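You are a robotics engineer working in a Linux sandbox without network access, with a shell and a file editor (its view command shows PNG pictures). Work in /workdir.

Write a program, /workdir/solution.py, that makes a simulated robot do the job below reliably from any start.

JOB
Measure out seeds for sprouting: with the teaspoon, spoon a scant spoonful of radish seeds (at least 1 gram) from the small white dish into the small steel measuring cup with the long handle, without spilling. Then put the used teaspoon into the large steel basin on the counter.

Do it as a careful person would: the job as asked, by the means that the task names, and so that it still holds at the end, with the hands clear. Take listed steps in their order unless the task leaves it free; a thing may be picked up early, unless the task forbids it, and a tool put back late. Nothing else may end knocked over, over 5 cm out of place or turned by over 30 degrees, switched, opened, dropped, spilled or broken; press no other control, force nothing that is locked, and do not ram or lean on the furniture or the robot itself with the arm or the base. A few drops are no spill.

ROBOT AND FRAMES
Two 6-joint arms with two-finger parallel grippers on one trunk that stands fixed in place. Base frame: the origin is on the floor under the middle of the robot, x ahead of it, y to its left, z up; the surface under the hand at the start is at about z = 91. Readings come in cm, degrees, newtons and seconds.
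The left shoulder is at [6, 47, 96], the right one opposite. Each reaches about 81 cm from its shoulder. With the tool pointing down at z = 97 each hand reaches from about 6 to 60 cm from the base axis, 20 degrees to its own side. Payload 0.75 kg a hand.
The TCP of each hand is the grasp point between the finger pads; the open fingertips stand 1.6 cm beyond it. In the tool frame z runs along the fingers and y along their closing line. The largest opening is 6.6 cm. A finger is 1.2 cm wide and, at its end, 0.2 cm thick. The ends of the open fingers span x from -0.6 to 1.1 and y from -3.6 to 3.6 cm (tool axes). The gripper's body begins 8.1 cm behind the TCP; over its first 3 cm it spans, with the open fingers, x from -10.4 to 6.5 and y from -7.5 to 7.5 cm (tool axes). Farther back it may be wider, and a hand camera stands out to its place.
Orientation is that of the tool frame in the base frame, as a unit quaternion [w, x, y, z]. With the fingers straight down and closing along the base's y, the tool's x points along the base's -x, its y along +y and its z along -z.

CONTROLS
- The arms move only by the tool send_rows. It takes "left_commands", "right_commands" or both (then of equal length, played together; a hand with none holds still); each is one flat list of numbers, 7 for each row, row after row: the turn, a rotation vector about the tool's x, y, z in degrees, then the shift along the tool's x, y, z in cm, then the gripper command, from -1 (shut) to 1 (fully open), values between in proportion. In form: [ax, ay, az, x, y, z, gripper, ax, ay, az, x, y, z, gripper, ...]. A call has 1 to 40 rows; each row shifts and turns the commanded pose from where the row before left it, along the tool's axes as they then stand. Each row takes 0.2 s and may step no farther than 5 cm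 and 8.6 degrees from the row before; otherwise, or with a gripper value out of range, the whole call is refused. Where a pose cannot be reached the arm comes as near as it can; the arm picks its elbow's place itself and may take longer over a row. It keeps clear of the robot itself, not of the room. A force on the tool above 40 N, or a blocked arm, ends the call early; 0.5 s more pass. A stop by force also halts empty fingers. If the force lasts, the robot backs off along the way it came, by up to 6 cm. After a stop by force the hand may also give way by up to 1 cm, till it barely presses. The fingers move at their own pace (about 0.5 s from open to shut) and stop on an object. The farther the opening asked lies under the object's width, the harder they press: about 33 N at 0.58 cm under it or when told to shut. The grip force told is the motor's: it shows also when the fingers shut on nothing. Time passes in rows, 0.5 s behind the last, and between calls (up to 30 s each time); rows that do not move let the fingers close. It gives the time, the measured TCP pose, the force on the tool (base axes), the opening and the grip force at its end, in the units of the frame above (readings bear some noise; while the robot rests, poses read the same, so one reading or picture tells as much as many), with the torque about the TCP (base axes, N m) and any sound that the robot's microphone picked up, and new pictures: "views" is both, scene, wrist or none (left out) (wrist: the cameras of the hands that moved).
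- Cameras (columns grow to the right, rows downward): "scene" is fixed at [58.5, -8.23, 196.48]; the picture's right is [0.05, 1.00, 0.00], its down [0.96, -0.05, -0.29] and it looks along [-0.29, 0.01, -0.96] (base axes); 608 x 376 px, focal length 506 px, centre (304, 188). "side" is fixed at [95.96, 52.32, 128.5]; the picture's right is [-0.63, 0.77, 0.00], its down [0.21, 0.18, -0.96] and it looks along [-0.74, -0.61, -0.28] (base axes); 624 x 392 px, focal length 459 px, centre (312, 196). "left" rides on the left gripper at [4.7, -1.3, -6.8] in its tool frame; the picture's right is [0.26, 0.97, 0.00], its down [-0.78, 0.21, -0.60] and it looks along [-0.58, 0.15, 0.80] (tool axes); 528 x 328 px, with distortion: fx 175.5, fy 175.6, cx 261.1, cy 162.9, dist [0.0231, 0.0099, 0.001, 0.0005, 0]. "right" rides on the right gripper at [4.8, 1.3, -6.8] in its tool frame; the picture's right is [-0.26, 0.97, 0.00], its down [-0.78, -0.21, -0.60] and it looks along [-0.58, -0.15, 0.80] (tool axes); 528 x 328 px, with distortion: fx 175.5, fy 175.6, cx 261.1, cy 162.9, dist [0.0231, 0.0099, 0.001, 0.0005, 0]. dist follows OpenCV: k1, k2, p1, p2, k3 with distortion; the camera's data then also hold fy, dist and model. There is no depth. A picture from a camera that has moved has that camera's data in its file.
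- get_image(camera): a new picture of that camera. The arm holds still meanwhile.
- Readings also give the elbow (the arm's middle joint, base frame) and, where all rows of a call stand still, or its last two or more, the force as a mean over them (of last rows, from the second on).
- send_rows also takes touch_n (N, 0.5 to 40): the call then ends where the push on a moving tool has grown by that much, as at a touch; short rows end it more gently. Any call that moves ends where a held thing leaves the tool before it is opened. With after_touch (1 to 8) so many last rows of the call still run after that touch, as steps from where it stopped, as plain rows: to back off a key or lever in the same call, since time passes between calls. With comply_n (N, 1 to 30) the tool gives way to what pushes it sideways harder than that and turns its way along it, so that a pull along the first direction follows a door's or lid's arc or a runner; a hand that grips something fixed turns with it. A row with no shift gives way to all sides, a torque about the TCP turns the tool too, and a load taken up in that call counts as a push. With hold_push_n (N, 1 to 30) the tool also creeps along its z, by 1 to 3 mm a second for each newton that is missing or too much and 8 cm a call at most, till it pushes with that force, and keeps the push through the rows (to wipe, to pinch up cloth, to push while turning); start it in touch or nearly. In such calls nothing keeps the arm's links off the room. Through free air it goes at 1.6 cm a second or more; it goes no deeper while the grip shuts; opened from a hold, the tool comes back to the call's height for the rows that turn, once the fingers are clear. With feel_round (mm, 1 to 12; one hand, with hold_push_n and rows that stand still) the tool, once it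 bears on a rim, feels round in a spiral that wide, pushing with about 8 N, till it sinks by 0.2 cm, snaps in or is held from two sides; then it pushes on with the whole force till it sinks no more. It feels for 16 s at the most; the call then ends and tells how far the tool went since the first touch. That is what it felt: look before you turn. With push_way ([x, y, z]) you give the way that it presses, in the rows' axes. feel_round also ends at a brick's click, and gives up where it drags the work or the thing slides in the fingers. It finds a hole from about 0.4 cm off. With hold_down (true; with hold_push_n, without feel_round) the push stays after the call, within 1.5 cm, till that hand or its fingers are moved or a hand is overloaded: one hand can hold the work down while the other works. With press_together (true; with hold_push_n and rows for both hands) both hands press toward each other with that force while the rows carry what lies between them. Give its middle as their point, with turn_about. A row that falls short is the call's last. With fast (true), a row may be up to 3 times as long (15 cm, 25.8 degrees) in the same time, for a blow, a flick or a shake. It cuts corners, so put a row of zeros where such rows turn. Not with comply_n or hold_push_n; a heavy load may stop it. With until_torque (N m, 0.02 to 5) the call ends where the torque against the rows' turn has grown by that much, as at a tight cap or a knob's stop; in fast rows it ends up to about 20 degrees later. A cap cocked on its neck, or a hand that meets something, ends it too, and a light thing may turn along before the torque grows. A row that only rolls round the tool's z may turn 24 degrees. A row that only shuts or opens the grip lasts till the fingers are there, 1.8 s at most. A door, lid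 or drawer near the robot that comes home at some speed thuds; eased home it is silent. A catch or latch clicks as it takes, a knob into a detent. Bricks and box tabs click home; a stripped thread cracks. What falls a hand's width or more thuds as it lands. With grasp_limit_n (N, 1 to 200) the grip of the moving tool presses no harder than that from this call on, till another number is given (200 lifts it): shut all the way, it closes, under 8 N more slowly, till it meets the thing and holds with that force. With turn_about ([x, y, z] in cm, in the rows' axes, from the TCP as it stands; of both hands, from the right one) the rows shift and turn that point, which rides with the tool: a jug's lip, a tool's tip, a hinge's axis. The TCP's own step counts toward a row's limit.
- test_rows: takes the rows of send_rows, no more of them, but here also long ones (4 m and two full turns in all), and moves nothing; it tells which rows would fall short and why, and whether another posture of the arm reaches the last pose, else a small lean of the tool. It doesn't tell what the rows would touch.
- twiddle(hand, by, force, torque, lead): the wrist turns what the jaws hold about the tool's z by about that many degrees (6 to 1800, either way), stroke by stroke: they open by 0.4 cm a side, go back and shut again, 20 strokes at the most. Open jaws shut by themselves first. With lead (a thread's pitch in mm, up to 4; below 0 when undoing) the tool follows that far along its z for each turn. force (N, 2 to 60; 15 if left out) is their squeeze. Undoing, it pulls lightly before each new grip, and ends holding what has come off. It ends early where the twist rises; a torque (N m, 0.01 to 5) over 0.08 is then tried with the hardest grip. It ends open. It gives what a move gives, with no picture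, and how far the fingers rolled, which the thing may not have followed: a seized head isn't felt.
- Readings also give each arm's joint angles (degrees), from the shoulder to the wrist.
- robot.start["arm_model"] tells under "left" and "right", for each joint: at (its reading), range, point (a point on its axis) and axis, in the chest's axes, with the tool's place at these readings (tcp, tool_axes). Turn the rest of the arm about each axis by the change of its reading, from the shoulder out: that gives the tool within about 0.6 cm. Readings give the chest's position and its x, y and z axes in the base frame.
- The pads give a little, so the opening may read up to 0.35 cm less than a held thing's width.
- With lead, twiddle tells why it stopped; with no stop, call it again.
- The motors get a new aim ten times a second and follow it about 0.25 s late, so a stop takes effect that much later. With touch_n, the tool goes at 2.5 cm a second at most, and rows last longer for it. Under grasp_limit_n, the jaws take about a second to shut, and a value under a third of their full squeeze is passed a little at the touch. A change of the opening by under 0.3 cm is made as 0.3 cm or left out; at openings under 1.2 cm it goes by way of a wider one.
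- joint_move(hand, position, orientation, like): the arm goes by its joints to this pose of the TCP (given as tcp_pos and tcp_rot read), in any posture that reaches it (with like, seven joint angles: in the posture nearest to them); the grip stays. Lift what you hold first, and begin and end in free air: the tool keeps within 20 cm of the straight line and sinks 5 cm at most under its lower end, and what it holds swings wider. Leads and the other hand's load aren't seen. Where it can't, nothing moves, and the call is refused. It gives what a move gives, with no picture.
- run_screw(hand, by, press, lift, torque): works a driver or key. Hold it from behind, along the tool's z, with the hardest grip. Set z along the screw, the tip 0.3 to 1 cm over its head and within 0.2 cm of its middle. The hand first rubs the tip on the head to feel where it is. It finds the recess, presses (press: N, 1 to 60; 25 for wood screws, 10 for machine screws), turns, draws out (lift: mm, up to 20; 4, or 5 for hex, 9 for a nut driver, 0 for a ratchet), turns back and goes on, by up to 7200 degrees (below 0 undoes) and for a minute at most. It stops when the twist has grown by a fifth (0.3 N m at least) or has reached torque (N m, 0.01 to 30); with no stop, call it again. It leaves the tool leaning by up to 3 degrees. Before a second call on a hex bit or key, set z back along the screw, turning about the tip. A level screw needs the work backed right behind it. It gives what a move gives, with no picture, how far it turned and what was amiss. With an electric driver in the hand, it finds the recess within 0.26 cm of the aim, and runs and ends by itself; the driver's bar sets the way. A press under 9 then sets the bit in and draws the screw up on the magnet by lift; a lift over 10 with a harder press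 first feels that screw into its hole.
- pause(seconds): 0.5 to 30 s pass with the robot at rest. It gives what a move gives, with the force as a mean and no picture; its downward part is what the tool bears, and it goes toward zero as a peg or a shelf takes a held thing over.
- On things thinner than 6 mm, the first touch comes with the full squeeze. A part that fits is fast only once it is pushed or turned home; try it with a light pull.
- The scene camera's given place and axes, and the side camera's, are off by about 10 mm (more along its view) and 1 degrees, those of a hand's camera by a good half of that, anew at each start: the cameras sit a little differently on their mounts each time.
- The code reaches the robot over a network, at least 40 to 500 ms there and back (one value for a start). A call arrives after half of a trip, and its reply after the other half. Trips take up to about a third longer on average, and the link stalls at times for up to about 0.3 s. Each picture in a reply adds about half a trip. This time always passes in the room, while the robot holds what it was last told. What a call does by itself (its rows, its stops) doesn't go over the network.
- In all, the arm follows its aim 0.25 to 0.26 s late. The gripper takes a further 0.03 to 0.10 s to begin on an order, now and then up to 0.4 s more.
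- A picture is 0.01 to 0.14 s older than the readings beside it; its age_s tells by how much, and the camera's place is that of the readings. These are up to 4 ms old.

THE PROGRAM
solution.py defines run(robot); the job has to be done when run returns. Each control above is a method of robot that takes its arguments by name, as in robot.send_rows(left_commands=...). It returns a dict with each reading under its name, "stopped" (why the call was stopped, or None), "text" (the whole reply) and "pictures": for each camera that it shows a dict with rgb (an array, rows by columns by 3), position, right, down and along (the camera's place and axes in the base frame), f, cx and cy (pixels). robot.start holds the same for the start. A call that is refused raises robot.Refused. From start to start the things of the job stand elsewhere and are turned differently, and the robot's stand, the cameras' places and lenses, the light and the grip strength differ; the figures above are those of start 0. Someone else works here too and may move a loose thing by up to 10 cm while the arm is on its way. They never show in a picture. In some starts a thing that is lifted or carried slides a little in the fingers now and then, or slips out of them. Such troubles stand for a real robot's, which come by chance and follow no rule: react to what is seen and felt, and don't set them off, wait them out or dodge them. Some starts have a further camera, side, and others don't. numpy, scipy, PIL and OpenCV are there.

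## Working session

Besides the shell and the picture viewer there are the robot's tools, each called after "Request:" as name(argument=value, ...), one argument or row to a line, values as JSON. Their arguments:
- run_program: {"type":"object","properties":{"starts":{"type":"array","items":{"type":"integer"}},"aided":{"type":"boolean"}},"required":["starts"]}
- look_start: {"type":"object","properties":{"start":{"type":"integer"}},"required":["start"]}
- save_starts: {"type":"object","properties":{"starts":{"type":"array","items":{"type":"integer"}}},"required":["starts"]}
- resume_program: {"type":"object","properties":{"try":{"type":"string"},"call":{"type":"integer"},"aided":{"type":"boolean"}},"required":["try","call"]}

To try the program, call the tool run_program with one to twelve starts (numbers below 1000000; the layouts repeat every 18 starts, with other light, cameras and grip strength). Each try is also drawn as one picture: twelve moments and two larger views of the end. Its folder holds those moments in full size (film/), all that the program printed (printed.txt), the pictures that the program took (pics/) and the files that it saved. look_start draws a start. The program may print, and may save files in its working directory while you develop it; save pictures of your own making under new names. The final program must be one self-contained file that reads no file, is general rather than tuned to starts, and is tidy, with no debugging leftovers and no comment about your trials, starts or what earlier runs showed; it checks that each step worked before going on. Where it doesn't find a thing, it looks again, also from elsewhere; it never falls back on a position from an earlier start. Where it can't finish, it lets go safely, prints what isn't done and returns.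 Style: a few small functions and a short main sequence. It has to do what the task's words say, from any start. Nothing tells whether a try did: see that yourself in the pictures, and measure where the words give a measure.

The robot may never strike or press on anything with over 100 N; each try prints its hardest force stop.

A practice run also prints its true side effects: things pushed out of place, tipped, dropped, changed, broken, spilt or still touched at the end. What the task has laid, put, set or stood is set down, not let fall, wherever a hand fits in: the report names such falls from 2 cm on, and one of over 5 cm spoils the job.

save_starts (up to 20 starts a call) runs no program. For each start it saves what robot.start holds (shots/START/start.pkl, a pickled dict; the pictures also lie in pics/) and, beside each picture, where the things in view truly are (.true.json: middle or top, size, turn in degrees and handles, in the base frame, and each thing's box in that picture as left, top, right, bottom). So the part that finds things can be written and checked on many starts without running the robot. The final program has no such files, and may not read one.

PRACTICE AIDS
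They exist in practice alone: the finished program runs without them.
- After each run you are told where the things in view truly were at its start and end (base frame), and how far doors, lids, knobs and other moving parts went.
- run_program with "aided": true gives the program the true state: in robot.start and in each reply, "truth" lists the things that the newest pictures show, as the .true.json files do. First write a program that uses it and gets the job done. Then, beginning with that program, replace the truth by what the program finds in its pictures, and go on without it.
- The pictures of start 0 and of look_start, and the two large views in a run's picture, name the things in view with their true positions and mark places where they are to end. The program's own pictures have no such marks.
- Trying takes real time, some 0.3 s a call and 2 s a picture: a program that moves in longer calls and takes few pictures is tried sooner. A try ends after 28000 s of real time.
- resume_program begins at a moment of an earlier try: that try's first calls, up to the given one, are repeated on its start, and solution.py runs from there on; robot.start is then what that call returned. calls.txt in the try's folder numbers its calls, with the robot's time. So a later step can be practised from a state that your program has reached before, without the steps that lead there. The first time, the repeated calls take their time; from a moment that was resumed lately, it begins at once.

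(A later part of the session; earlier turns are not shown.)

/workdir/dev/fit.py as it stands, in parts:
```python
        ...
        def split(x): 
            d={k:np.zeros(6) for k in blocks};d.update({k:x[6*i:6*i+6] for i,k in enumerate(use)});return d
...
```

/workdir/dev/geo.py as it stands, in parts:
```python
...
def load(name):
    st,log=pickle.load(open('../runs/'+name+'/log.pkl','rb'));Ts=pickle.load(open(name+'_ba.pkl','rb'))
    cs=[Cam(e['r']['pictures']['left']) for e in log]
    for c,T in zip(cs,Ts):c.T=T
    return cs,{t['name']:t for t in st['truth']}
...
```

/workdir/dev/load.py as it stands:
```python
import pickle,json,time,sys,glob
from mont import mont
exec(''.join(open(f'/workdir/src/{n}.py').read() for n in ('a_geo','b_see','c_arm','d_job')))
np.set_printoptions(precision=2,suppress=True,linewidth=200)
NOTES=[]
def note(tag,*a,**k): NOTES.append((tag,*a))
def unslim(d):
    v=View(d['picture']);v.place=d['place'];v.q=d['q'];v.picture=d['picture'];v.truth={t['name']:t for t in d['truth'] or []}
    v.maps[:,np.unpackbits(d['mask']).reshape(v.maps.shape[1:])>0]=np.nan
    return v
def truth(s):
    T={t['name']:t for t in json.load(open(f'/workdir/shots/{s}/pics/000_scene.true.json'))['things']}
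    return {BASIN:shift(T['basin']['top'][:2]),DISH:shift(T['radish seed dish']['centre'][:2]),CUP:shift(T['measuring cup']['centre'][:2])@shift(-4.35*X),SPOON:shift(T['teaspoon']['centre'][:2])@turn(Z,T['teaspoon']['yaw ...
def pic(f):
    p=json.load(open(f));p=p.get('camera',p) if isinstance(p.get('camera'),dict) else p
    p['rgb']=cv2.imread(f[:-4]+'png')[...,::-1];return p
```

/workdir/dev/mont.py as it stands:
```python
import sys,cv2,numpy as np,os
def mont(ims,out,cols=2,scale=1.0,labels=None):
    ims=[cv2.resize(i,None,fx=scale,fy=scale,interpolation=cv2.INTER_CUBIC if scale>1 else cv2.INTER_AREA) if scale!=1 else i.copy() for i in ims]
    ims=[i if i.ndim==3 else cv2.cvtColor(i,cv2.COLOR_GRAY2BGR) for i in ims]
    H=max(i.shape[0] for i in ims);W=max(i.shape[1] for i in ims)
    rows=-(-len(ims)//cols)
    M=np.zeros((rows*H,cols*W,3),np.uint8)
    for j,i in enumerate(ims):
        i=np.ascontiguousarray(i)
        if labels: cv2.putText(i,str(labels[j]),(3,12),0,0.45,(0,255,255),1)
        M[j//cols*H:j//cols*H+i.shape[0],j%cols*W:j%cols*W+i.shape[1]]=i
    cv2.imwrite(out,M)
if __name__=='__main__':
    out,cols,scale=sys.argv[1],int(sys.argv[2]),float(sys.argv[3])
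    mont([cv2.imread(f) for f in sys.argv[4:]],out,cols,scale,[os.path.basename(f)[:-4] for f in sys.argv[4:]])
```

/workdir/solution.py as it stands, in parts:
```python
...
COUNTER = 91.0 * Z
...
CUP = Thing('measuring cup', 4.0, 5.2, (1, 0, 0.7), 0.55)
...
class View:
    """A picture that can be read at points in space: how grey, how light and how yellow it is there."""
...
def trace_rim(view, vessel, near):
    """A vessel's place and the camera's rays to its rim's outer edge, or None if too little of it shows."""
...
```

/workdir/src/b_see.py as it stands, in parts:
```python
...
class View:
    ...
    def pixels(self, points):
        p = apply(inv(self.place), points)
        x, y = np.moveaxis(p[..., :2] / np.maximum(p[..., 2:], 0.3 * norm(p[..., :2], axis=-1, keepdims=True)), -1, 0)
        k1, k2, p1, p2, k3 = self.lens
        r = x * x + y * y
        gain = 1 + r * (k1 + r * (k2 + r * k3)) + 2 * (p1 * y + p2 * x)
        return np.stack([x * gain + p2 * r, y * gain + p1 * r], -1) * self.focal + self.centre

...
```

View /workdir/pics/m.png

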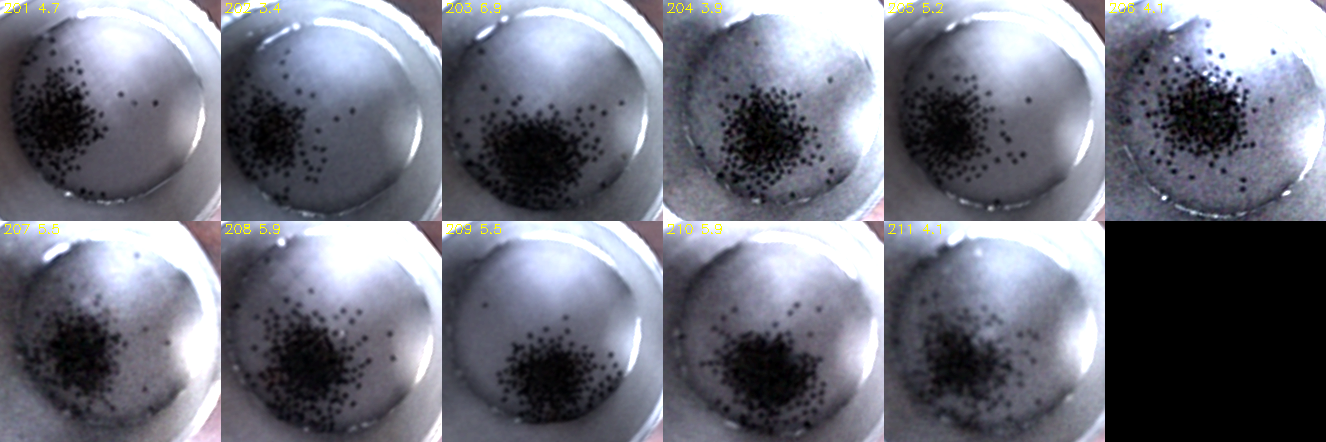

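Request:
run_program(
  starts=[200,211,110,212,213,214,215,216,217,218,219,220],
)

```text
start 200: the program ran to its end; ended at 331 s after 128 calls; force stops 0; side effects: none; picture: runs/045_start200/film.png
truly, at the start (base frame, cm): teaspoon middle [37.1, 17.4, 91.7], turned -42.0 degrees; radish seed dish middle [51.2, 21.7, 93.3], turned 166.0 degrees; measuring cup middle [57.2, 33.0, 93.6], turned 0.0 degrees; basin top [49.0, -13.0, 91.4], turned -90.0 degrees; kitchen scale tare button middle [61.8, -42.1, 92.9], slid to -0.0 (shut 0.0, open 0.2); steel basin middle [49.0, -13.0, 95.4], turned -90.0 degrees
truly, at the end (base frame, cm): teaspoon middle [48.8, -13.4, 92.1], turned -80.0 degrees; radish seed dish middle [51.2, 21.7, 93.3], turned 166.0 degrees; measuring cup middle [57.2, 33.0, 93.6], turned 0.0 degrees; basin top [49.0, -13.0, 91.4], turned -90.0 degrees; kitchen scale tare button middle [61.8, -42.1, 92.9], slid to -0.0 (shut 0.0, open 0.2); steel basin middle [49.0, -13.0, 95.4], turned -90.0 degrees; kitchen scale middle [70.0, -36.0, 91.9], turned -86.0 degrees
truly, parts that move: kitchen scale tare button slides from 0 (shut) to 2 (open) mm: -0 at the start, -0 to -0 on the way, -0 at the end; seed cupboard drawer slides from 0 (shut) to 475 (open) mm: 0 at the start, 0 to 0 on the way, 0 at the end

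start 211: the program ran to its end; ended at 392 s after 169 calls; force stops 0; side effects: none; picture: runs/045_start211/film.png
truly, at the start (base frame, cm): teaspoon middle [33.6, 10.0, 91.7], turned -176.0 degrees; radish seed dish middle [47.4, 14.2, 93.3], turned 103.0 degrees; measuring cup middle [52.2, 33.0, 93.6], turned 0.0 degrees; basin top [44.0, -13.0, 91.4], turned -90.0 degrees; kitchen scale tare button middle [56.8, -42.1, 92.9], slid to -0.0 (shut 0.0, open 0.2); steel basin middle [44.0, -13.0, 95.4], turned -90.0 degrees; kitchen scale middle [65.0, -36.0, 91.9], turned -86.0 degrees
truly, at the end (base frame, cm): teaspoon middle [44.4, -13.6, 92.1], turned -56.0 degrees; radish seed dish middle [47.4, 14.2, 93.3], turned 103.0 degrees; measuring cup middle [52.2, 33.0, 93.6], turned 0.0 degrees; basin top [43.9, -13.0, 91.4], turned -90.0 degrees; kitchen scale tare button middle [56.8, -42.1, 92.9], slid to -0.0 (shut 0.0, open 0.2); steel basin middle [43.9, -13.0, 95.4], turned -90.0 degrees; kitchen scale middle [65.0, -36.0, 91.9], turned -86.0 degrees; rag middle [66.8, 38.2, 91.5], its own corners [[52.5, 45.9, 91.1], [62.4, 24.5, 91.1], [77.5, 28.9, 92.4], [58.6, 43.1, 91.4]], 61% lying open
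truly, parts that move: kitchen scale tare button slides from 0 (shut) to 2 (open) mm: -0 at the start, -0 to -0 on the way, -0 at the end; seed cupboard drawer slides from 0 (shut) to 475 (open) mm: 0 at the start, 0 to 0 on the way, 0 at the end
Setback: the teaspoon slipped from the left hand.

start 110: the program ran to its end; ended at 414 s after 183 calls; force stops 0; side effects: none; picture: runs/045_start110/film.png
truly, at the start (base frame, cm): teaspoon middle [37.1, 17.4, 91.7], turned -42.0 degrees; radish seed dish middle [51.2, 21.7, 93.3], turned 166.0 degrees; measuring cup middle [57.2, 33.0, 93.6], turned 0.0 degrees; basin top [49.0, -13.0, 91.4], turned -90.0 degrees; kitchen scale tare button middle [61.8, -42.1, 92.9], slid to -0.0 (shut 0.0, open 0.2); steel basin middle [49.0, -13.0, 95.4], turned -90.0 degrees
truly, at the end (base frame, cm): teaspoon middle [49.0, -12.5, 92.1], turned -80.0 degrees; radish seed dish middle [51.2, 21.7, 93.3], turned 166.0 degrees; measuring cup middle [57.2, 33.0, 93.6], turned 0.0 degrees; basin top [49.0, -13.0, 91.4], turned -90.0 degrees; steel basin middle [49.0, -13.0, 95.4], turned -90.0 degrees
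truly, parts that move: kitchen scale tare button slides from 0 (shut) to 2 (open) mm: -0 at the start, -0 to -0 on the way, -0 at the end; seed cupboard drawer slides from 0 (shut) to 475 (open) mm: 0 at the start, 0 to 0 on the way, 0 at the end; right crockery cupboard door turns from 0 (shut) to 108 (open) degrees: 0 at the start, 0 to 0 on the way, 0 at the end
Setback: the teaspoon turned in the fingers.
Setback: the teaspoon turned in the fingers.

start 212: the program ran to its end; ended at 378 s after 150 calls; force stops 0; side effects: none; picture: runs/045_start212/film.png
truly, at the start (base frame, cm): teaspoon middle [42.2, 13.1, 91.7], turned -88.0 degrees; radish seed dish middle [57.2, 13.9, 93.3], turned 171.0 degrees; measuring cup middle [62.2, 33.0, 93.6], turned 0.0 degrees; basin top [46.3, -13.8, 91.4], turned -1.0 degrees; steel basin middle [46.3, -13.8, 95.4], turned -1.0 degrees; kitchen scale tare button middle [66.8, -42.1, 92.9], slid to -0.0 (shut 0.0, open 0.2)
truly, at the end (base frame, cm): teaspoon middle [46.4, -13.8, 92.1], turned -59.0 degrees; radish seed dish middle [57.2, 13.9, 93.3], turned 171.0 degrees; measuring cup middle [62.2, 33.0, 93.6], turned 0.0 degrees; basin top [46.3, -13.8, 91.4], turned -1.0 degrees; steel basin middle [46.3, -13.8, 95.4], turned -1.0 degrees; kitchen scale tare button middle [66.8, -42.1, 92.9], slid to -0.0 (shut 0.0, open 0.2)
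truly, parts that move: kitchen scale tare button slides from 0 (shut) to 2 (open) mm: -0 at the start, -0 to -0 on the way, -0 at the end; seed cupboard drawer slides from 0 (shut) to 475 (open) mm: 0 at the start, 0 to 0 on the way, 0 at the end
Setback: the teaspoon is not where it was.

start 213: the program ran to its end; ended at 331 s after 122 calls; force stops 0; side effects: none; picture: runs/045_start213/film.png
truly, at the start (base frame, cm): teaspoon middle [36.0, 3.0, 91.7], turned -90.0 degrees; radish seed dish middle [46.0, 3.9, 93.3], turned -55.0 degrees; measuring cup middle [52.2, 28.0, 93.6], turned 0.0 degrees; basin top [36.4, -20.2, 91.4], turned -96.0 degrees; steel basin middle [36.4, -20.2, 95.4], turned -96.0 degrees; kitchen scale tare button middle [56.8, -47.1, 92.9], slid to -0.0 (shut 0.0, open 0.2); kitchen scale middle [65.0, -41.0, 91.9], turned -86.0 degrees; seed cupboard drawer middle [47.8, -31.4, 78.0], slid to 0.0 (shut 0.0, open 47.5)
truly, at the end (base frame, cm): teaspoon middle [36.3, -20.5, 92.1], turned 10.0 degrees; radish seed dish middle [46.0, 3.8, 93.3], turned -55.0 degrees; measuring cup middle [52.2, 28.0, 93.6], turned 0.0 degrees; basin top [36.4, -20.2, 91.4], turned -96.0 degrees; steel basin middle [36.4, -20.2, 95.4], turned -96.0 degrees; kitchen scale tare button middle [56.8, -47.1, 92.9], slid to -0.0 (shut 0.0, open 0.2); kitchen scale middle [65.0, -41.0, 91.9], turned -86.0 degrees
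truly, parts that move: kitchen scale tare button slides from 0 (shut) to 2 (open) mm: -0 at the start, -0 to -0 on the way, -0 at the end; seed cupboard drawer slides from 0 (shut) to 475 (open) mm: 0 at the start, 0 to 0 on the way, 0 at the end

start 214: the program ran to its end; ended at 395 s after 150 calls; force stops 0; side effects: none; picture: runs/045_start214/film.png
truly, at the start (base frame, cm): teaspoon middle [30.1, 9.8, 91.7], turned -65.0 degrees; radish seed dish middle [45.4, 12.8, 93.3], turned -22.0 degrees; measuring cup middle [52.2, 33.0, 93.6], turned 0.0 degrees; basin top [36.6, -15.9, 91.4], turned 89.0 degrees; kitchen scale tare button middle [56.8, -42.1, 92.9], slid to -0.0 (shut 0.0, open 0.2); steel basin middle [36.6, -15.9, 95.4], turned 89.0 degrees; kitchen scale middle [65.0, -36.0, 91.9], turned -86.0 degrees
truly, at the end (base frame, cm): teaspoon middle [36.6, -15.9, 92.1], turned -15.0 degrees; radish seed dish middle [45.9, 12.4, 93.3], turned -22.0 degrees; measuring cup middle [52.2, 33.0, 93.6], turned 0.0 degrees; basin top [36.6, -15.9, 91.4], turned 90.0 degrees; steel basin middle [36.6, -15.9, 95.4], turned 90.0 degrees
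truly, parts that move: kitchen scale tare button slides from 0 (shut) to 2 (open) mm: -0 at the start, -0 to -0 on the way, -0 at the end; seed cupboard drawer slides from 0 (shut) to 475 (open) mm: 0 at the start, 0 to 0 on the way, 0 at the end
Setback: the teaspoon is not where it was.

start 215: the program ran to its end; ended at 666 s after 301 calls; force stops 0; side effects: none; picture: runs/045_start215/film.png
truly, at the start (base frame, cm): teaspoon middle [49.5, 12.0, 91.7], turned -7.0 degrees; radish seed dish middle [53.3, 20.7, 93.3], turned -91.0 degrees; measuring cup middle [57.2, 38.0, 93.6], turned 0.0 degrees; basin top [40.7, -6.2, 91.4], turned 84.0 degrees; kitchen scale tare button middle [61.8, -37.1, 92.9], slid to -0.0 (shut 0.0, open 0.2); steel basin middle [40.7, -6.2, 95.4], turned 84.0 degrees
truly, at the end (base frame, cm): teaspoon middle [40.8, -5.9, 92.1], turned -60.0 degrees; radish seed dish middle [53.3, 20.7, 93.3], turned -91.0 degrees; measuring cup middle [57.2, 38.0, 93.6], turned 0.0 degrees; basin top [40.5, -6.3, 91.4], turned 85.0 degrees; kitchen scale tare button middle [61.8, -37.1, 92.9], slid to -0.0 (shut 0.0, open 0.2)
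truly, parts that move: kitchen scale tare button slides from 0 (shut) to 2 (open) mm: -0 at the start, -0 to -0 on the way, -0 at the end; seed cupboard drawer slides from 0 (shut) to 475 (open) mm: 0 at the start, 0 to 0 on the way, 0 at the end; right crockery cupboard door turns from 0 (shut) to 108 (open) degrees: 0 at the start, 0 to 0 on the way, 0 at the end
Setback: the teaspoon slipped from the left hand.
Setback: the teaspoon slipped from the left hand.
Setback: the teaspoon slipped from the left hand.
Setback: the teaspoon turned in the fingers.
Setback: the teaspoon slipped from the left hand.
Setback: the teaspoon slipped from the right hand.

start 216: the program ran to its end; ended at 667 s after 255 calls; force stops 0; side effects: none; picture: runs/045_start216/film.png
truly, at the start (base frame, cm): teaspoon middle [30.3, 8.4, 91.7], turned 60.0 degrees; radish seed dish middle [43.9, 13.3, 93.3], turned -117.0 degrees; measuring cup middle [52.2, 28.0, 93.6], turned 0.0 degrees; basin top [44.4, -14.9, 91.4], turned 1.0 degrees; kitchen scale tare button middle [56.8, -47.1, 92.9], slid to -0.0 (shut 0.0, open 0.2); steel basin middle [44.4, -14.9, 95.4], turned 1.0 degrees; kitchen scale middle [65.0, -41.0, 91.9], turned -86.0 degrees; seed cupboard drawer middle [47.8, -31.4, 78.0], slid to 0.0 (shut 0.0, open 47.5)
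truly, at the end (base frame, cm): teaspoon middle [44.1, -14.7, 92.1], turned -49.0 degrees; radish seed dish middle [43.9, 13.3, 93.3], turned -117.0 degrees; measuring cup middle [52.2, 28.0, 93.6], turned 0.0 degrees; basin top [44.2, -15.1, 91.4], turned 2.0 degrees; kitchen scale tare button middle [56.8, -47.1, 92.9], slid to -0.0 (shut 0.0, open 0.2); steel basin middle [44.2, -15.1, 95.4], turned 2.0 degrees; kitchen scale middle [65.0, -41.0, 91.9], turned -86.0 degrees
truly, parts that move: kitchen scale tare button slides from 0 (shut) to 2 (open) mm: -0 at the start, -0 to -0 on the way, -0 at the end; seed cupboard drawer slides from 0 (shut) to 475 (open) mm: 0 at the start, 0 to 0 on the way, 0 at the end
Setback: the teaspoon is not where it was.
Setback: the teaspoon turned in the fingers.
Setback: the teaspoon slipped from the right hand.
Setback: the teaspoon slipped from the right hand.
Setback: the teaspoon slipped from the left hand.

start 217: the program ran to its end; ended at 295 s after 128 calls; force stops 0; side effects: none; picture: runs/045_start217/film.png
truly, at the start (base frame, cm): teaspoon middle [26.5, 8.9, 91.7], turned -79.0 degrees; radish seed dish middle [45.4, 9.6, 93.3], turned 13.0 degrees; measuring cup middle [52.2, 33.0, 93.6], turned 0.0 degrees; basin top [44.0, -13.0, 91.4], turned -90.0 degrees; kitchen scale tare button middle [56.8, -42.1, 92.9], slid to -0.0 (shut 0.0, open 0.2); steel basin middle [44.0, -13.0, 95.4], turned -90.0 degrees; kitchen scale middle [65.0, -36.0, 91.9], turned -86.0 degrees
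truly, at the end (base frame, cm): teaspoon middle [44.0, -13.3, 92.1], turned -56.0 degrees; radish seed dish middle [45.6, 9.4, 93.3], turned 13.0 degrees; measuring cup middle [52.2, 33.0, 93.6], turned 0.0 degrees; basin top [44.0, -13.0, 91.4], turned -90.0 degrees; kitchen scale tare button middle [56.8, -42.1, 92.9], slid to -0.0 (shut 0.0, open 0.2); steel basin middle [44.0, -13.0, 95.4], turned -90.0 degrees; kitchen scale middle [65.0, -36.0, 91.9], turned -86.0 degrees
truly, parts that move: kitchen scale tare button slides from 0 (shut) to 2 (open) mm: -0 at the start, -0 to -0 on the way, -0 at the end; seed cupboard drawer slides from 0 (shut) to 475 (open) mm: 0 at the start, 0 to 0 on the way, 0 at the end; right crockery cupboard door turns from 0 (shut) to 108 (open) degrees: 0 at the start, 0 to 0 on the way, 0 at the end

start 218: the program ran to its end; ended at 313 s after 129 calls; force stops 0; side effects: none; picture: runs/045_start218/film.png
truly, at the start (base frame, cm): teaspoon middle [37.1, 17.4, 91.7], turned -42.0 degrees; radish seed dish middle [51.2, 21.7, 93.3], turned 166.0 degrees; measuring cup middle [57.2, 33.0, 93.6], turned 0.0 degrees; basin top [49.0, -13.0, 91.4], turned -90.0 degrees; kitchen scale tare button middle [61.8, -42.1, 92.9], slid to -0.0 (shut 0.0, open 0.2); steel basin middle [49.0, -13.0, 95.4], turned -90.0 degrees
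truly, at the end (base frame, cm): teaspoon middle [49.1, -13.5, 92.1], turned -80.0 degrees; radish seed dish middle [51.2, 21.7, 93.3], turned 166.0 degrees; measuring cup middle [57.2, 33.0, 93.6], turned 0.0 degrees; basin top [49.0, -13.0, 91.4], turned -90.0 degrees; steel basin middle [49.0, -13.0, 95.4], turned -90.0 degrees
truly, parts that move: kitchen scale tare button slides from 0 (shut) to 2 (open) mm: -0 at the start, -0 to -0 on the way, -0 at the end; seed cupboard drawer slides from 0 (shut) to 475 (open) mm: 0 at the start, 0 to 0 on the way, 0 at the end

start 219: the program ran to its end; ended at 297 s after 125 calls; force stops 0; side effects: none; picture: runs/045_start219/film.png
truly, at the start (base frame, cm): teaspoon middle [42.4, 1.5, 91.7], turned -31.0 degrees; radish seed dish middle [52.3, 15.3, 93.3], turned -174.0 degrees; measuring cup middle [57.2, 28.0, 93.6], turned 0.0 degrees; basin top [49.0, -18.0, 91.4], turned -90.0 degrees; kitchen scale tare button middle [61.8, -47.1, 92.9], slid to -0.0 (shut 0.0, open 0.2); steel basin middle [49.0, -18.0, 95.4], turned -90.0 degrees
truly, at the end (base frame, cm): teaspoon middle [49.2, -18.1, 92.1], turned -86.0 degrees; radish seed dish middle [52.4, 15.2, 93.3], turned -174.0 degrees; measuring cup middle [57.2, 28.0, 93.6], turned 0.0 degrees; basin top [49.0, -18.0, 91.4], turned -90.0 degrees; kitchen scale tare button middle [61.8, -47.1, 92.9], slid to -0.0 (shut 0.0, open 0.2); steel basin middle [49.0, -18.0, 95.4], turned -90.0 degrees
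truly, parts that move: kitchen scale tare button slides from 0 (shut) to 2 (open) mm: -0 at the start, -0 to -0 on the way, -0 at the end; seed cupboard drawer slides from 0 (shut) to 475 (open) mm: 0 at the start, 0 to 0 on the way, 0 at the end

start 220: the program ran to its end; ended at 336 s after 142 calls; force stops 0; side effects: none; picture: runs/045_start220/film.png
truly, at the start (base frame, cm): teaspoon middle [38.1, 6.0, 91.7], turned -60.0 degrees; radish seed dish middle [50.6, 8.6, 93.3], turned -71.0 degrees; measuring cup middle [57.2, 28.0, 93.6], turned 0.0 degrees; basin top [49.0, -18.0, 91.4], turned -90.0 degrees; kitchen scale tare button middle [61.8, -47.1, 92.9], slid to -0.0 (shut 0.0, open 0.2); steel basin middle [49.0, -18.0, 95.4], turned -90.0 degrees
truly, at the end (base frame, cm): teaspoon middle [48.6, -17.8, 92.1], turned 136.0 degrees; radish seed dish middle [50.6, 8.6, 93.3], turned -71.0 degrees; measuring cup middle [57.2, 28.0, 93.6], turned 0.0 degrees; basin top [49.0, -18.0, 91.4], turned -90.0 degrees; kitchen scale tare button middle [61.8, -47.1, 92.9], slid to -0.0 (shut 0.0, open 0.2); steel basin middle [49.0, -18.0, 95.4], turned -90.0 degrees
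truly, parts that move: kitchen scale tare button slides from 0 (shut) to 2 (open) mm: -0 at the start, -0 to -0 on the way, -0 at the end; seed cupboard drawer slides from 0 (shut) to 475 (open) mm: 0 at the start, 0 to 0 on the way, 0 at the end; right crockery cupboard door turns from 0 (shut) to 108 (open) degrees: 0 at the start, 0 to 0 on the way, 0 at the end
```

```bash
cd /workdir && cp solution.py solution_045.py && cp -r src src_v5 && cd dev && python3 v_final.py '045*'; python3 - <<'E'
from load import *
C=truth(2)[CUP][:3,3]
for f in sorted(glob.glob('../runs/045_start200/pics/*_left.json'))[11:]:
    p=pic(f);pos=np.array(p['position'])-COUNTER;to=C+5.2*Z-pos;print(f[-13:],pos,round(norm(to),1),round(to@p['along']/norm(to),2),(r:=trace_rim(View(p),CUP,C)) and r[0])
E
```

```text
110 [0.0, 0.0, 0.0, 4.2]
200 []
211 [0.0, 0.0, 3.5]
212 [0.0, 0.0, 3.8]
213 [0.0, 4.4]
214 [0.0, 0.0, 4.8]
215 [0.0, 0.0, 0.0, 0.0, 0.0, 6.0]
216 [0.0, 0.0, 0.0, 6.7]
217 [0.0, 2.7]
218 [0.0, 0.0, 5.3]
219 [0.0, 4.3]
220 []
059_left.json [45.65 27.31 20.18] 17.6 0.49 None
065_left.json [51.15 34.32 17.86] 12.8 0.95 None
067_left.json [50.88 23.65 18.87] 16.7 0.66 [53.81 33.34  0.  ]
075_left.json [36.9  18.82 19.44] 25.7 0.32 None
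077_left.json [36.94 19.43 19.36] 25.3 0.32 None
082_left.json [27.91 23.59  9.28] 27.0 0.59 None
115_left.json [51.12 34.33 18.32] 13.3 0.95 None
124_left.json [38.17  9.24 19.15] 31.2 0.25 None
```

View /workdir/pics/m.png

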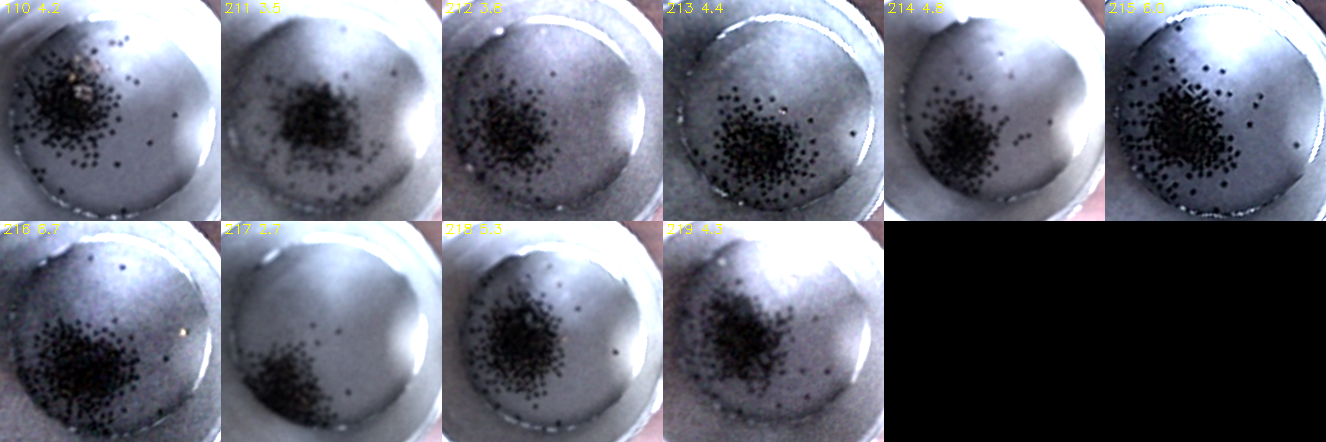

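```bash
cd /workdir/dev && cat > v_raw.py <<'E'
"""Raw crops of the first and last look into the cup."""
from load import *
ims=[];lab=[]
for r in sys.argv[1:]:
  for d in sorted(glob.glob(f'../runs/{r}')):
    s=int(d.split('start')[1]);C=truth(s%18)[CUP][:3,3];got=[]
    for f in sorted(glob.glob(d+'/pics/*_left.json'))[12:]:
        p=json.load(open(f));p=p.get('camera',p) if isinstance(p.get('camera'),dict) else p
        to=C+5.2*Z-(np.array(p['position'])-COUNTER)
        if norm(to)<22 and to@p['along']/norm(to)>0.9:
            p=pic(f);u=View(p).pixels(C+2*Z);got.append((cv2.resize(cv2.getRectSubPix(p['rgb'][...,::-1].copy(),(150,150),tuple(map(float,u))),None,fx=2,fy=2,interpolation=cv2.INTER_CUBIC),f'{s} {f[-13:-10]}'))
    for im,l in got[:1]+got[-1:]: ims.append(np.clip(im*(110/np.median(im)),0,255).astype('u1'));lab.append(l)
mont(ims,'../pics/m.png',4,1,lab)
E
python3 v_raw.py 045_start200 045_start220
```

```text
(no output)
```

View /workdir/pics/m.png

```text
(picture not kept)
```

Request:
run_program(
  starts=[221,222,223,224,225,226,227,228,229,230,231,232],
)

```text
start 221: the program ran to its end; ended at 447 s after 179 calls; force stops 0; side effects: none; picture: runs/046_start221/film.png
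truly, at the start (base frame, cm): teaspoon middle [42.5, 6.6, 91.7], turned -178.0 degrees; radish seed dish middle [48.7, 16.6, 93.3], turned -176.0 degrees; measuring cup middle [52.2, 33.0, 93.6], turned 0.0 degrees; basin top [44.0, -13.0, 91.4], turned -90.0 degrees; kitchen scale tare button middle [56.8, -42.1, 92.9], slid to -0.0 (shut 0.0, open 0.2); steel basin middle [44.0, -13.0, 95.4], turned -90.0 degrees; kitchen scale middle [65.0, -36.0, 91.9], turned -86.0 degrees
truly, at the end (base frame, cm): teaspoon middle [44.1, -13.0, 92.1], turned -58.0 degrees; radish seed dish middle [48.7, 16.6, 93.3], turned -176.0 degrees; measuring cup middle [52.2, 33.0, 93.6], turned 0.0 degrees; basin top [43.9, -13.0, 91.4], turned -90.0 degrees; kitchen scale tare button middle [56.8, -42.1, 92.9], slid to -0.0 (shut 0.0, open 0.2); steel basin middle [43.9, -13.0, 95.4], turned -90.0 degrees
truly, parts that move: kitchen scale tare button slides from 0 (shut) to 2 (open) mm: -0 at the start, -0 to -0 on the way, -0 at the end; seed cupboard drawer slides from 0 (shut) to 475 (open) mm: 0 at the start, 0 to 0 on the way, 0 at the end
Setback: the teaspoon is not where it was.
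Setback: the teaspoon turned in the fingers.

start 222: the program ran to its end; ended at 419 s after 150 calls; force stops 0; side effects: none; picture: runs/046_start222/film.png
truly, at the start (base frame, cm): teaspoon middle [31.6, 5.5, 91.7], turned -96.0 degrees; radish seed dish middle [46.9, 7.0, 93.3], turned 105.0 degrees; measuring cup middle [52.2, 28.0, 93.6], turned 0.0 degrees; basin top [44.0, -18.0, 91.4], turned -90.0 degrees; kitchen scale tare button middle [56.8, -47.1, 92.9], slid to -0.0 (shut 0.0, open 0.2); steel basin middle [44.0, -18.0, 95.4], turned -90.0 degrees; kitchen scale middle [65.0, -41.0, 91.9], turned -86.0 degrees; seed cupboard drawer middle [47.8, -31.4, 78.0], slid to 0.0 (shut 0.0, open 47.5)
truly, at the end (base frame, cm): teaspoon middle [44.6, -18.0, 92.1], turned -20.0 degrees; radish seed dish middle [46.9, 7.0, 93.3], turned 105.0 degrees; measuring cup middle [52.2, 28.0, 93.6], turned 0.0 degrees; basin top [44.0, -18.0, 91.4], turned -90.0 degrees; kitchen scale tare button middle [56.8, -47.1, 92.9], slid to -0.0 (shut 0.0, open 0.2); steel basin middle [44.0, -18.0, 95.4], turned -90.0 degrees; kitchen scale middle [65.0, -41.0, 91.9], turned -86.0 degrees; rag middle [66.8, 33.2, 91.5], its own corners [[52.5, 40.9, 91.1], [62.4, 19.5, 91.1], [77.5, 23.9, 92.4], [58.6, 38.1, 91.4]], 61% lying open
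truly, parts that move: kitchen scale tare button slides from 0 (shut) to 2 (open) mm: -0 at the start, -0 to -0 on the way, -0 at the end; seed cupboard drawer slides from 0 (shut) to 475 (open) mm: 0 at the start, 0 to 0 on the way, 0 at the end
Setback: the teaspoon is not where it was.

start 223: the program ran to its end; ended at 371 s after 142 calls; force stops 0; side effects: none; picture: runs/046_start223/film.png
truly, at the start (base frame, cm): teaspoon middle [39.3, 16.2, 91.7], turned -36.0 degrees; radish seed dish middle [54.0, 23.7, 93.3], turned 5.0 degrees; measuring cup middle [57.2, 38.0, 93.6], turned 0.0 degrees; basin top [51.2, -5.5, 91.4], turned -174.0 degrees; kitchen scale tare button middle [61.8, -37.1, 92.9], slid to -0.0 (shut 0.0, open 0.2); steel basin middle [51.2, -5.5, 95.4], turned -174.0 degrees
truly, at the end (base frame, cm): teaspoon middle [51.3, -5.2, 92.1], turned -106.0 degrees; radish seed dish middle [54.0, 23.7, 93.3], turned 5.0 degrees; measuring cup middle [57.2, 38.0, 93.6], turned 0.0 degrees; basin top [51.2, -5.5, 91.4], turned -174.0 degrees; kitchen scale tare button middle [61.8, -37.1, 92.9], slid to -0.0 (shut 0.0, open 0.2)
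truly, parts that move: kitchen scale tare button slides from 0 (shut) to 2 (open) mm: -0 at the start, -0 to -0 on the way, -0 at the end; seed cupboard drawer slides from 0 (shut) to 475 (open) mm: 0 at the start, 0 to 0 on the way, 0 at the end
Setback: the teaspoon is not where it was.

start 224: the program ran to its end; ended at 375 s after 152 calls; force stops 0; side effects: none; picture: runs/046_start224/film.png
truly, at the start (base frame, cm): teaspoon middle [29.1, 9.4, 91.7], turned -167.0 degrees; radish seed dish middle [44.8, 14.1, 93.3], turned 12.0 degrees; measuring cup middle [52.2, 28.0, 93.6], turned 0.0 degrees; basin top [35.6, -15.5, 91.4], turned -88.0 degrees; kitchen scale tare button middle [56.8, -47.1, 92.9], slid to -0.0 (shut 0.0, open 0.2); steel basin middle [35.6, -15.5, 95.4], turned -88.0 degrees; kitchen scale middle [65.0, -41.0, 91.9], turned -86.0 degrees; seed cupboard drawer middle [47.8, -31.4, 78.0], slid to 0.0 (shut 0.0, open 47.5)
truly, at the end (base frame, cm): teaspoon middle [35.9, -15.7, 92.1], turned -16.0 degrees; radish seed dish middle [44.8, 14.1, 93.3], turned 12.0 degrees; measuring cup middle [52.2, 28.0, 93.6], turned 0.0 degrees; basin top [35.5, -15.6, 91.4], turned -88.0 degrees; kitchen scale tare button middle [56.8, -47.1, 92.9], slid to -0.0 (shut 0.0, open 0.2); steel basin middle [35.5, -15.6, 95.4], turned -88.0 degrees; kitchen scale middle [65.0, -41.0, 91.9], turned -86.0 degrees; seed cupboard drawer middle [47.8, -31.4, 78.0], slid to 0.0 (shut 0.0, open 47.5)
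truly, parts that move: kitchen scale tare button slides from 0 (shut) to 2 (open) mm: -0 at the start, -0 to -0 on the way, -0 at the end; seed cupboard drawer slides from 0 (shut) to 475 (open) mm: 0 at the start, 0 to 0 on the way, 0 at the end; right crockery cupboard door turns from 0 (shut) to 108 (open) degrees: 0 at the start, 0 to 0 on the way, 0 at the end
Setback: the teaspoon slipped from the left hand.

start 225: the program ran to its end; ended at 318 s after 125 calls; force stops 0; side effects: none; picture: runs/046_start225/film.png
truly, at the start (base frame, cm): teaspoon middle [35.9, 14.9, 91.7], turned -81.0 degrees; radish seed dish middle [44.7, 20.4, 93.3], turned 2.0 degrees; measuring cup middle [52.2, 33.0, 93.6], turned 0.0 degrees; basin top [44.0, -13.0, 91.4], turned -90.0 degrees; kitchen scale tare button middle [56.8, -42.1, 92.9], slid to -0.0 (shut 0.0, open 0.2); steel basin middle [44.0, -13.0, 95.4], turned -90.0 degrees; kitchen scale middle [65.0, -36.0, 91.9], turned -86.0 degrees
truly, at the end (base frame, cm): teaspoon middle [43.7, -13.0, 92.1], turned -57.0 degrees; radish seed dish middle [44.8, 20.3, 93.3], turned 2.0 degrees; measuring cup middle [52.2, 33.0, 93.6], turned 0.0 degrees; basin top [44.0, -13.0, 91.4], turned -90.0 degrees; steel basin middle [44.0, -13.0, 95.4], turned -90.0 degrees; kitchen scale middle [65.0, -36.0, 91.9], turned -86.0 degrees; rag middle [66.8, 38.2, 91.5], its own corners [[52.5, 45.9, 91.1], [62.4, 24.5, 91.1], [77.5, 28.9, 92.4], [58.6, 43.1, 91.4]], 61% lying open
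truly, parts that move: kitchen scale tare button slides from 0 (shut) to 2 (open) mm: -0 at the start, -0 to -0 on the way, -0 at the end; seed cupboard drawer slides from 0 (shut) to 475 (open) mm: 0 at the start, 0 to 0 on the way, 0 at the end

start 226: the program ran to its end; ended at 358 s after 142 calls; force stops 0; side effects: none; picture: runs/046_start226/film.png
truly, at the start (base frame, cm): teaspoon middle [44.8, 7.7, 91.7], turned 12.0 degrees; radish seed dish middle [49.7, 22.3, 93.3], turned 168.0 degrees; measuring cup middle [57.2, 38.0, 93.6], turned 0.0 degrees; basin top [43.4, -12.4, 91.4], turned 92.0 degrees; kitchen scale tare button middle [61.8, -37.1, 92.9], slid to -0.0 (shut 0.0, open 0.2); steel basin middle [43.4, -12.4, 95.4], turned 92.0 degrees
truly, at the end (base frame, cm): teaspoon middle [43.5, -12.2, 92.1], turned -56.0 degrees; radish seed dish middle [50.3, 21.9, 93.3], turned 168.0 degrees; measuring cup middle [57.2, 38.0, 93.6], turned 0.0 degrees; basin top [43.3, -12.4, 91.4], turned 92.0 degrees; kitchen scale tare button middle [61.8, -37.1, 92.9], slid to -0.0 (shut 0.0, open 0.2); steel basin middle [43.3, -12.4, 95.4], turned 92.0 degrees
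truly, parts that move: kitchen scale tare button slides from 0 (shut) to 2 (open) mm: -0 at the start, -0 to -0 on the way, -0 at the end; seed cupboard drawer slides from 0 (shut) to 475 (open) mm: 0 at the start, 0 to 0 on the way, 0 at the end

start 227: the program ran to its end; ended at 363 s after 144 calls; force stops 0; side effects: none; picture: runs/046_start227/film.png
truly, at the start (base frame, cm): teaspoon middle [32.0, 7.0, 91.7], turned -21.0 degrees; radish seed dish middle [48.0, 8.6, 93.3], turned -155.0 degrees; measuring cup middle [52.2, 33.0, 93.6], turned 0.0 degrees; basin top [35.5, -14.1, 91.4], turned -89.0 degrees; kitchen scale tare button middle [56.8, -42.1, 92.9], slid to -0.0 (shut 0.0, open 0.2); steel basin middle [35.5, -14.1, 95.4], turned -89.0 degrees; kitchen scale middle [65.0, -36.0, 91.9], turned -86.0 degrees
truly, at the end (base frame, cm): teaspoon middle [35.8, -13.9, 92.1], turned -10.0 degrees; radish seed dish middle [48.1, 8.5, 93.3], turned -155.0 degrees; measuring cup middle [52.2, 33.0, 93.6], turned 0.0 degrees; basin top [35.5, -14.2, 91.4], turned -88.0 degrees; kitchen scale tare button middle [56.8, -42.1, 92.9], slid to -0.0 (shut 0.0, open 0.2); steel basin middle [35.5, -14.2, 95.4], turned -88.0 degrees; kitchen scale middle [65.0, -36.0, 91.9], turned -86.0 degrees; seed cupboard drawer middle [47.8, -26.4, 78.0], slid to 0.0 (shut 0.0, open 47.5)
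truly, parts that move: kitchen scale tare button slides from 0 (shut) to 2 (open) mm: -0 at the start, -0 to -0 on the way, -0 at the end; seed cupboard drawer slides from 0 (shut) to 475 (open) mm: 0 at the start, 0 to 0 on the way, 0 at the end; right crockery cupboard door turns from 0 (shut) to 108 (open) degrees: 0 at the start, 0 to 0 on the way, 0 at the end
Setback: the teaspoon slipped from the left hand.

start 228: the program ran to its end; ended at 304 s after 127 calls; force stops 0; side effects: none; picture: runs/046_start228/film.png
truly, at the start (base frame, cm): teaspoon middle [36.7, 13.0, 91.7], turned 66.0 degrees; radish seed dish middle [48.7, 19.0, 93.3], turned 170.0 degrees; measuring cup middle [52.2, 33.0, 93.6], turned 0.0 degrees; basin top [42.4, -11.8, 91.4], turned -89.0 degrees; kitchen scale tare button middle [56.8, -42.1, 92.9], slid to -0.0 (shut 0.0, open 0.2); steel basin middle [42.4, -11.8, 95.4], turned -89.0 degrees; kitchen scale middle [65.0, -36.0, 91.9], turned -86.0 degrees
truly, at the end (base frame, cm): teaspoon middle [42.9, -11.9, 92.1], turned -56.0 degrees; radish seed dish middle [48.7, 19.0, 93.3], turned 170.0 degrees; measuring cup middle [52.2, 33.0, 93.6], turned 0.0 degrees; basin top [42.4, -11.8, 91.4], turned -89.0 degrees; kitchen scale tare button middle [56.8, -42.1, 92.9], slid to -0.0 (shut 0.0, open 0.2); steel basin middle [42.4, -11.8, 95.4], turned -89.0 degrees; kitchen scale middle [65.0, -36.0, 91.9], turned -86.0 degrees
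truly, parts that move: kitchen scale tare button slides from 0 (shut) to 2 (open) mm: -0 at the start, -0 to -0 on the way, -0 at the end; seed cupboard drawer slides from 0 (shut) to 475 (open) mm: 0 at the start, 0 to 0 on the way, 0 at the end

start 229: the program ran to its end; ended at 438 s after 162 calls; force stops 0; side effects: none; picture: runs/046_start229/film.png
truly, at the start (base frame, cm): teaspoon middle [33.6, 10.0, 91.7], turned -176.0 degrees; radish seed dish middle [47.4, 14.2, 93.3], turned 103.0 degrees; measuring cup middle [52.2, 33.0, 93.6], turned 0.0 degrees; basin top [44.0, -13.0, 91.4], turned -90.0 degrees; kitchen scale tare button middle [56.8, -42.1, 92.9], slid to -0.0 (shut 0.0, open 0.2); steel basin middle [44.0, -13.0, 95.4], turned -90.0 degrees; kitchen scale middle [65.0, -36.0, 91.9], turned -86.0 degrees
truly, at the end (base frame, cm): teaspoon middle [44.0, -13.1, 92.1], turned -58.0 degrees; radish seed dish middle [47.4, 14.2, 93.3], turned 103.0 degrees; measuring cup middle [52.2, 33.0, 93.6], turned 0.0 degrees; basin top [44.0, -13.0, 91.4], turned -90.0 degrees; steel basin middle [44.0, -13.0, 95.4], turned -90.0 degrees; kitchen scale middle [65.0, -36.0, 91.9], turned -86.0 degrees
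truly, parts that move: kitchen scale tare button slides from 0 (shut) to 2 (open) mm: -0 at the start, -0 to -0 on the way, -0 at the end; seed cupboard drawer slides from 0 (shut) to 475 (open) mm: 0 at the start, 0 to 0 on the way, 0 at the end
Setback: the teaspoon slipped from the right hand.

start 230: the program ran to its end; ended at 365 s after 141 calls; force stops 0; side effects: none; picture: runs/046_start230/film.png
truly, at the start (base frame, cm): teaspoon middle [42.2, 13.1, 91.7], turned -88.0 degrees; radish seed dish middle [57.2, 13.9, 93.3], turned 171.0 degrees; measuring cup middle [62.2, 33.0, 93.6], turned 0.0 degrees; basin top [46.3, -13.8, 91.4], turned -1.0 degrees; steel basin middle [46.3, -13.8, 95.4], turned -1.0 degrees; kitchen scale tare button middle [66.8, -42.1, 92.9], slid to -0.0 (shut 0.0, open 0.2)
truly, at the end (base frame, cm): teaspoon middle [46.5, -13.9, 92.1], turned -59.0 degrees; radish seed dish middle [57.2, 13.9, 93.3], turned 171.0 degrees; measuring cup middle [62.2, 33.0, 93.6], turned 0.0 degrees; basin top [46.3, -13.8, 91.4], turned -1.0 degrees; steel basin middle [46.3, -13.8, 95.4], turned -1.0 degrees; kitchen scale tare button middle [66.8, -42.1, 92.9], slid to -0.0 (shut 0.0, open 0.2)
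truly, parts that move: kitchen scale tare button slides from 0 (shut) to 2 (open) mm: -0 at the start, -0 to -0 on the way, -0 at the end; seed cupboard drawer slides from 0 (shut) to 475 (open) mm: 0 at the start, 0 to 0 on the way, 0 at the end
Setback: the teaspoon is not where it was.

start 231: the program ran to its end; ended at 559 s after 206 calls; force stops 0; side effects: none; picture: runs/046_start231/film.png
truly, at the start (base frame, cm): teaspoon middle [36.0, 3.0, 91.7], turned -90.0 degrees; radish seed dish middle [46.0, 3.9, 93.3], turned -55.0 degrees; measuring cup middle [52.2, 28.0, 93.6], turned 0.0 degrees; basin top [36.4, -20.2, 91.4], turned -96.0 degrees; steel basin middle [36.4, -20.2, 95.4], turned -96.0 degrees; kitchen scale tare button middle [56.8, -47.1, 92.9], slid to -0.0 (shut 0.0, open 0.2); kitchen scale middle [65.0, -41.0, 91.9], turned -86.0 degrees
truly, at the end (base frame, cm): teaspoon middle [36.4, -19.9, 92.1], turned 13.0 degrees; radish seed dish middle [46.0, 3.9, 93.3], turned -55.0 degrees; measuring cup middle [52.2, 28.0, 93.6], turned 0.0 degrees; basin top [36.4, -20.2, 91.4], turned -96.0 degrees; steel basin middle [36.4, -20.2, 95.4], turned -96.0 degrees; kitchen scale tare button middle [56.8, -47.1, 92.9], slid to -0.0 (shut 0.0, open 0.2); kitchen scale middle [65.0, -41.0, 91.9], turned -86.0 degrees
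truly, parts that move: kitchen scale tare button slides from 0 (shut) to 2 (open) mm: -0 at the start, -0 to -0 on the way, -0 at the end; seed cupboard drawer slides from 0 (shut) to 475 (open) mm: 0 at the start, 0 to 0 on the way, 0 at the end
Setback: the teaspoon turned in the fingers.
Setback: the teaspoon turned in the fingers.
Setback: the teaspoon slipped from the right hand.
Setback: the right arm did not arrive: stopped in row 1 (right hand): the held thing left the tool; the commanded pose is now the measured one.

start 232: the program ran to its end; ended at 337 s after 124 calls; force stops 0; side effects: none; picture: runs/046_start232/film.png
truly, at the start (base frame, cm): teaspoon middle [30.1, 9.8, 91.7], turned -65.0 degrees; radish seed dish middle [45.4, 12.8, 93.3], turned -22.0 degrees; measuring cup middle [52.2, 33.0, 93.6], turned 0.0 degrees; basin top [36.6, -15.9, 91.4], turned 89.0 degrees; kitchen scale tare button middle [56.8, -42.1, 92.9], slid to -0.0 (shut 0.0, open 0.2); steel basin middle [36.6, -15.9, 95.4], turned 89.0 degrees; kitchen scale middle [65.0, -36.0, 91.9], turned -86.0 degrees
truly, at the end (base frame, cm): teaspoon middle [36.7, -15.9, 92.1], turned -16.0 degrees; radish seed dish middle [45.5, 12.7, 93.3], turned -22.0 degrees; measuring cup middle [52.2, 33.0, 93.6], turned 0.0 degrees; basin top [36.6, -15.9, 91.4], turned 89.0 degrees; kitchen scale tare button middle [56.8, -42.1, 92.9], slid to -0.0 (shut 0.0, open 0.2); steel basin middle [36.6, -15.9, 95.4], turned 89.0 degrees; kitchen scale middle [65.0, -36.0, 91.9], turned -86.0 degrees; seed cupboard drawer middle [47.8, -26.4, 78.0], slid to 0.0 (shut 0.0, open 47.5)
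truly, parts that move: kitchen scale tare button slides from 0 (shut) to 2 (open) mm: -0 at the start, -0 to -0 on the way, -0 at the end; seed cupboard drawer slides from 0 (shut) to 475 (open) mm: 0 at the start, 0 to 0 on the way, 0 at the end
```

```bash
cd /workdir/dev && python3 v_final.py '046*'; cp ../pics/m.png ../pics/cups.png; cd ..; ls runs/046_start231/pics/*.png | xargs -n1 basename | sed 's/.png//' | tail -32 | tr '\n' ' '; echo; tail -50 runs/046_start231/calls.txt | tr '\n' ';'; cmp solution.py runs/046_start231/solution.py && cmp solution.py runs/045_start212/solution.py && echo same; cat runs/04[56]*/printed.txt | sort | uniq -c
```

```text
221 [0.0, 0.0, 4.8]
222 [0.0, 0.0, 4.4]
223 [0.0, 0.0, 5.3]
224 [0.0, 0.0, 4.5]
225 [0.0, 6.3]
226 [0.0, 4.5]
227 [0.0, 0.0, 4.8]
228 [0.0, 7.9]
229 [0.0, 3.1]
230 [0.0, 0.0, 3.7]
231 [0.0, 4.3]
232 [0.0, 3.2]
113_scene 117_left 120_scene 121_scene 122_scene 125_left 130_right 134_right 148_scene 149_scene 150_scene 153_left 158_right 163_right 177_scene 178_scene 179_scene 182_left 187_right 191_right 193_right 198_right 207_scene 208_scene 211_left 216_right 218_right 220_right 225_right 232_scene 241_scene 242_scene 
157 428.2 s send_rows;158 429.2 s send_rows;159 429.5 s get_image;160 435.9 s send_rows;161 436.2 s get_image;162 442.9 s send_rows;163 443.9 s send_rows;164 444.9 s send_rows;165 445.2 s get_image;166 447.1 s send_rows;167 449.8 s send_rows;168 451.4 s send_rows;169 453.2 s send_rows;170 454.3 s send_rows;171 457.3 s send_rows;172 462.6 s send_rows;173 462.9 s get_image;174 464.4 s get_image;175 470.8 s send_rows;176 476.4 s send_rows;177 476.7 s get_image;178 483.7 s send_rows;179 489.3 s send_rows;180 496.0 s send_rows;181 496.3 s get_image;182 503.0 s send_rows;183 503.2 s get_image;184 509.7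 s send_rows;185 509.9 s get_image;186 516.8 s send_rows;187 517.8 s send_rows;188 518.9 s send_rows;189 519.2 s get_image;190 521.0 s send_rows;191 523.5 s send_rows;192 525.2 s send_rows;193 527.0 s send_rows;194 533.3 s send_rows;195 534.3 s send_rows;196 534.6 s get_image;197 537.0 s send_rows;198 538.8 s send_rows;199 541.2 s send_rows;200 542.6 s send_rows;201 544.8 s send_rows;202 546.4 s send_rows;203 549.4 s send_rows;204 557.0 s send_rows;205 557.3 s get_image;206 559.0 s get_image;same
      1 Setback: the right arm did not arrive: stopped in row 1 (right hand): the held thing left the tool; the commanded pose is now the measured one.
      7 Setback: the teaspoon is not where it was.
      8 Setback: the teaspoon slipped from the left hand.
      5 Setback: the teaspoon slipped from the right hand.
      7 Setback: the teaspoon turned in the fingers.
```

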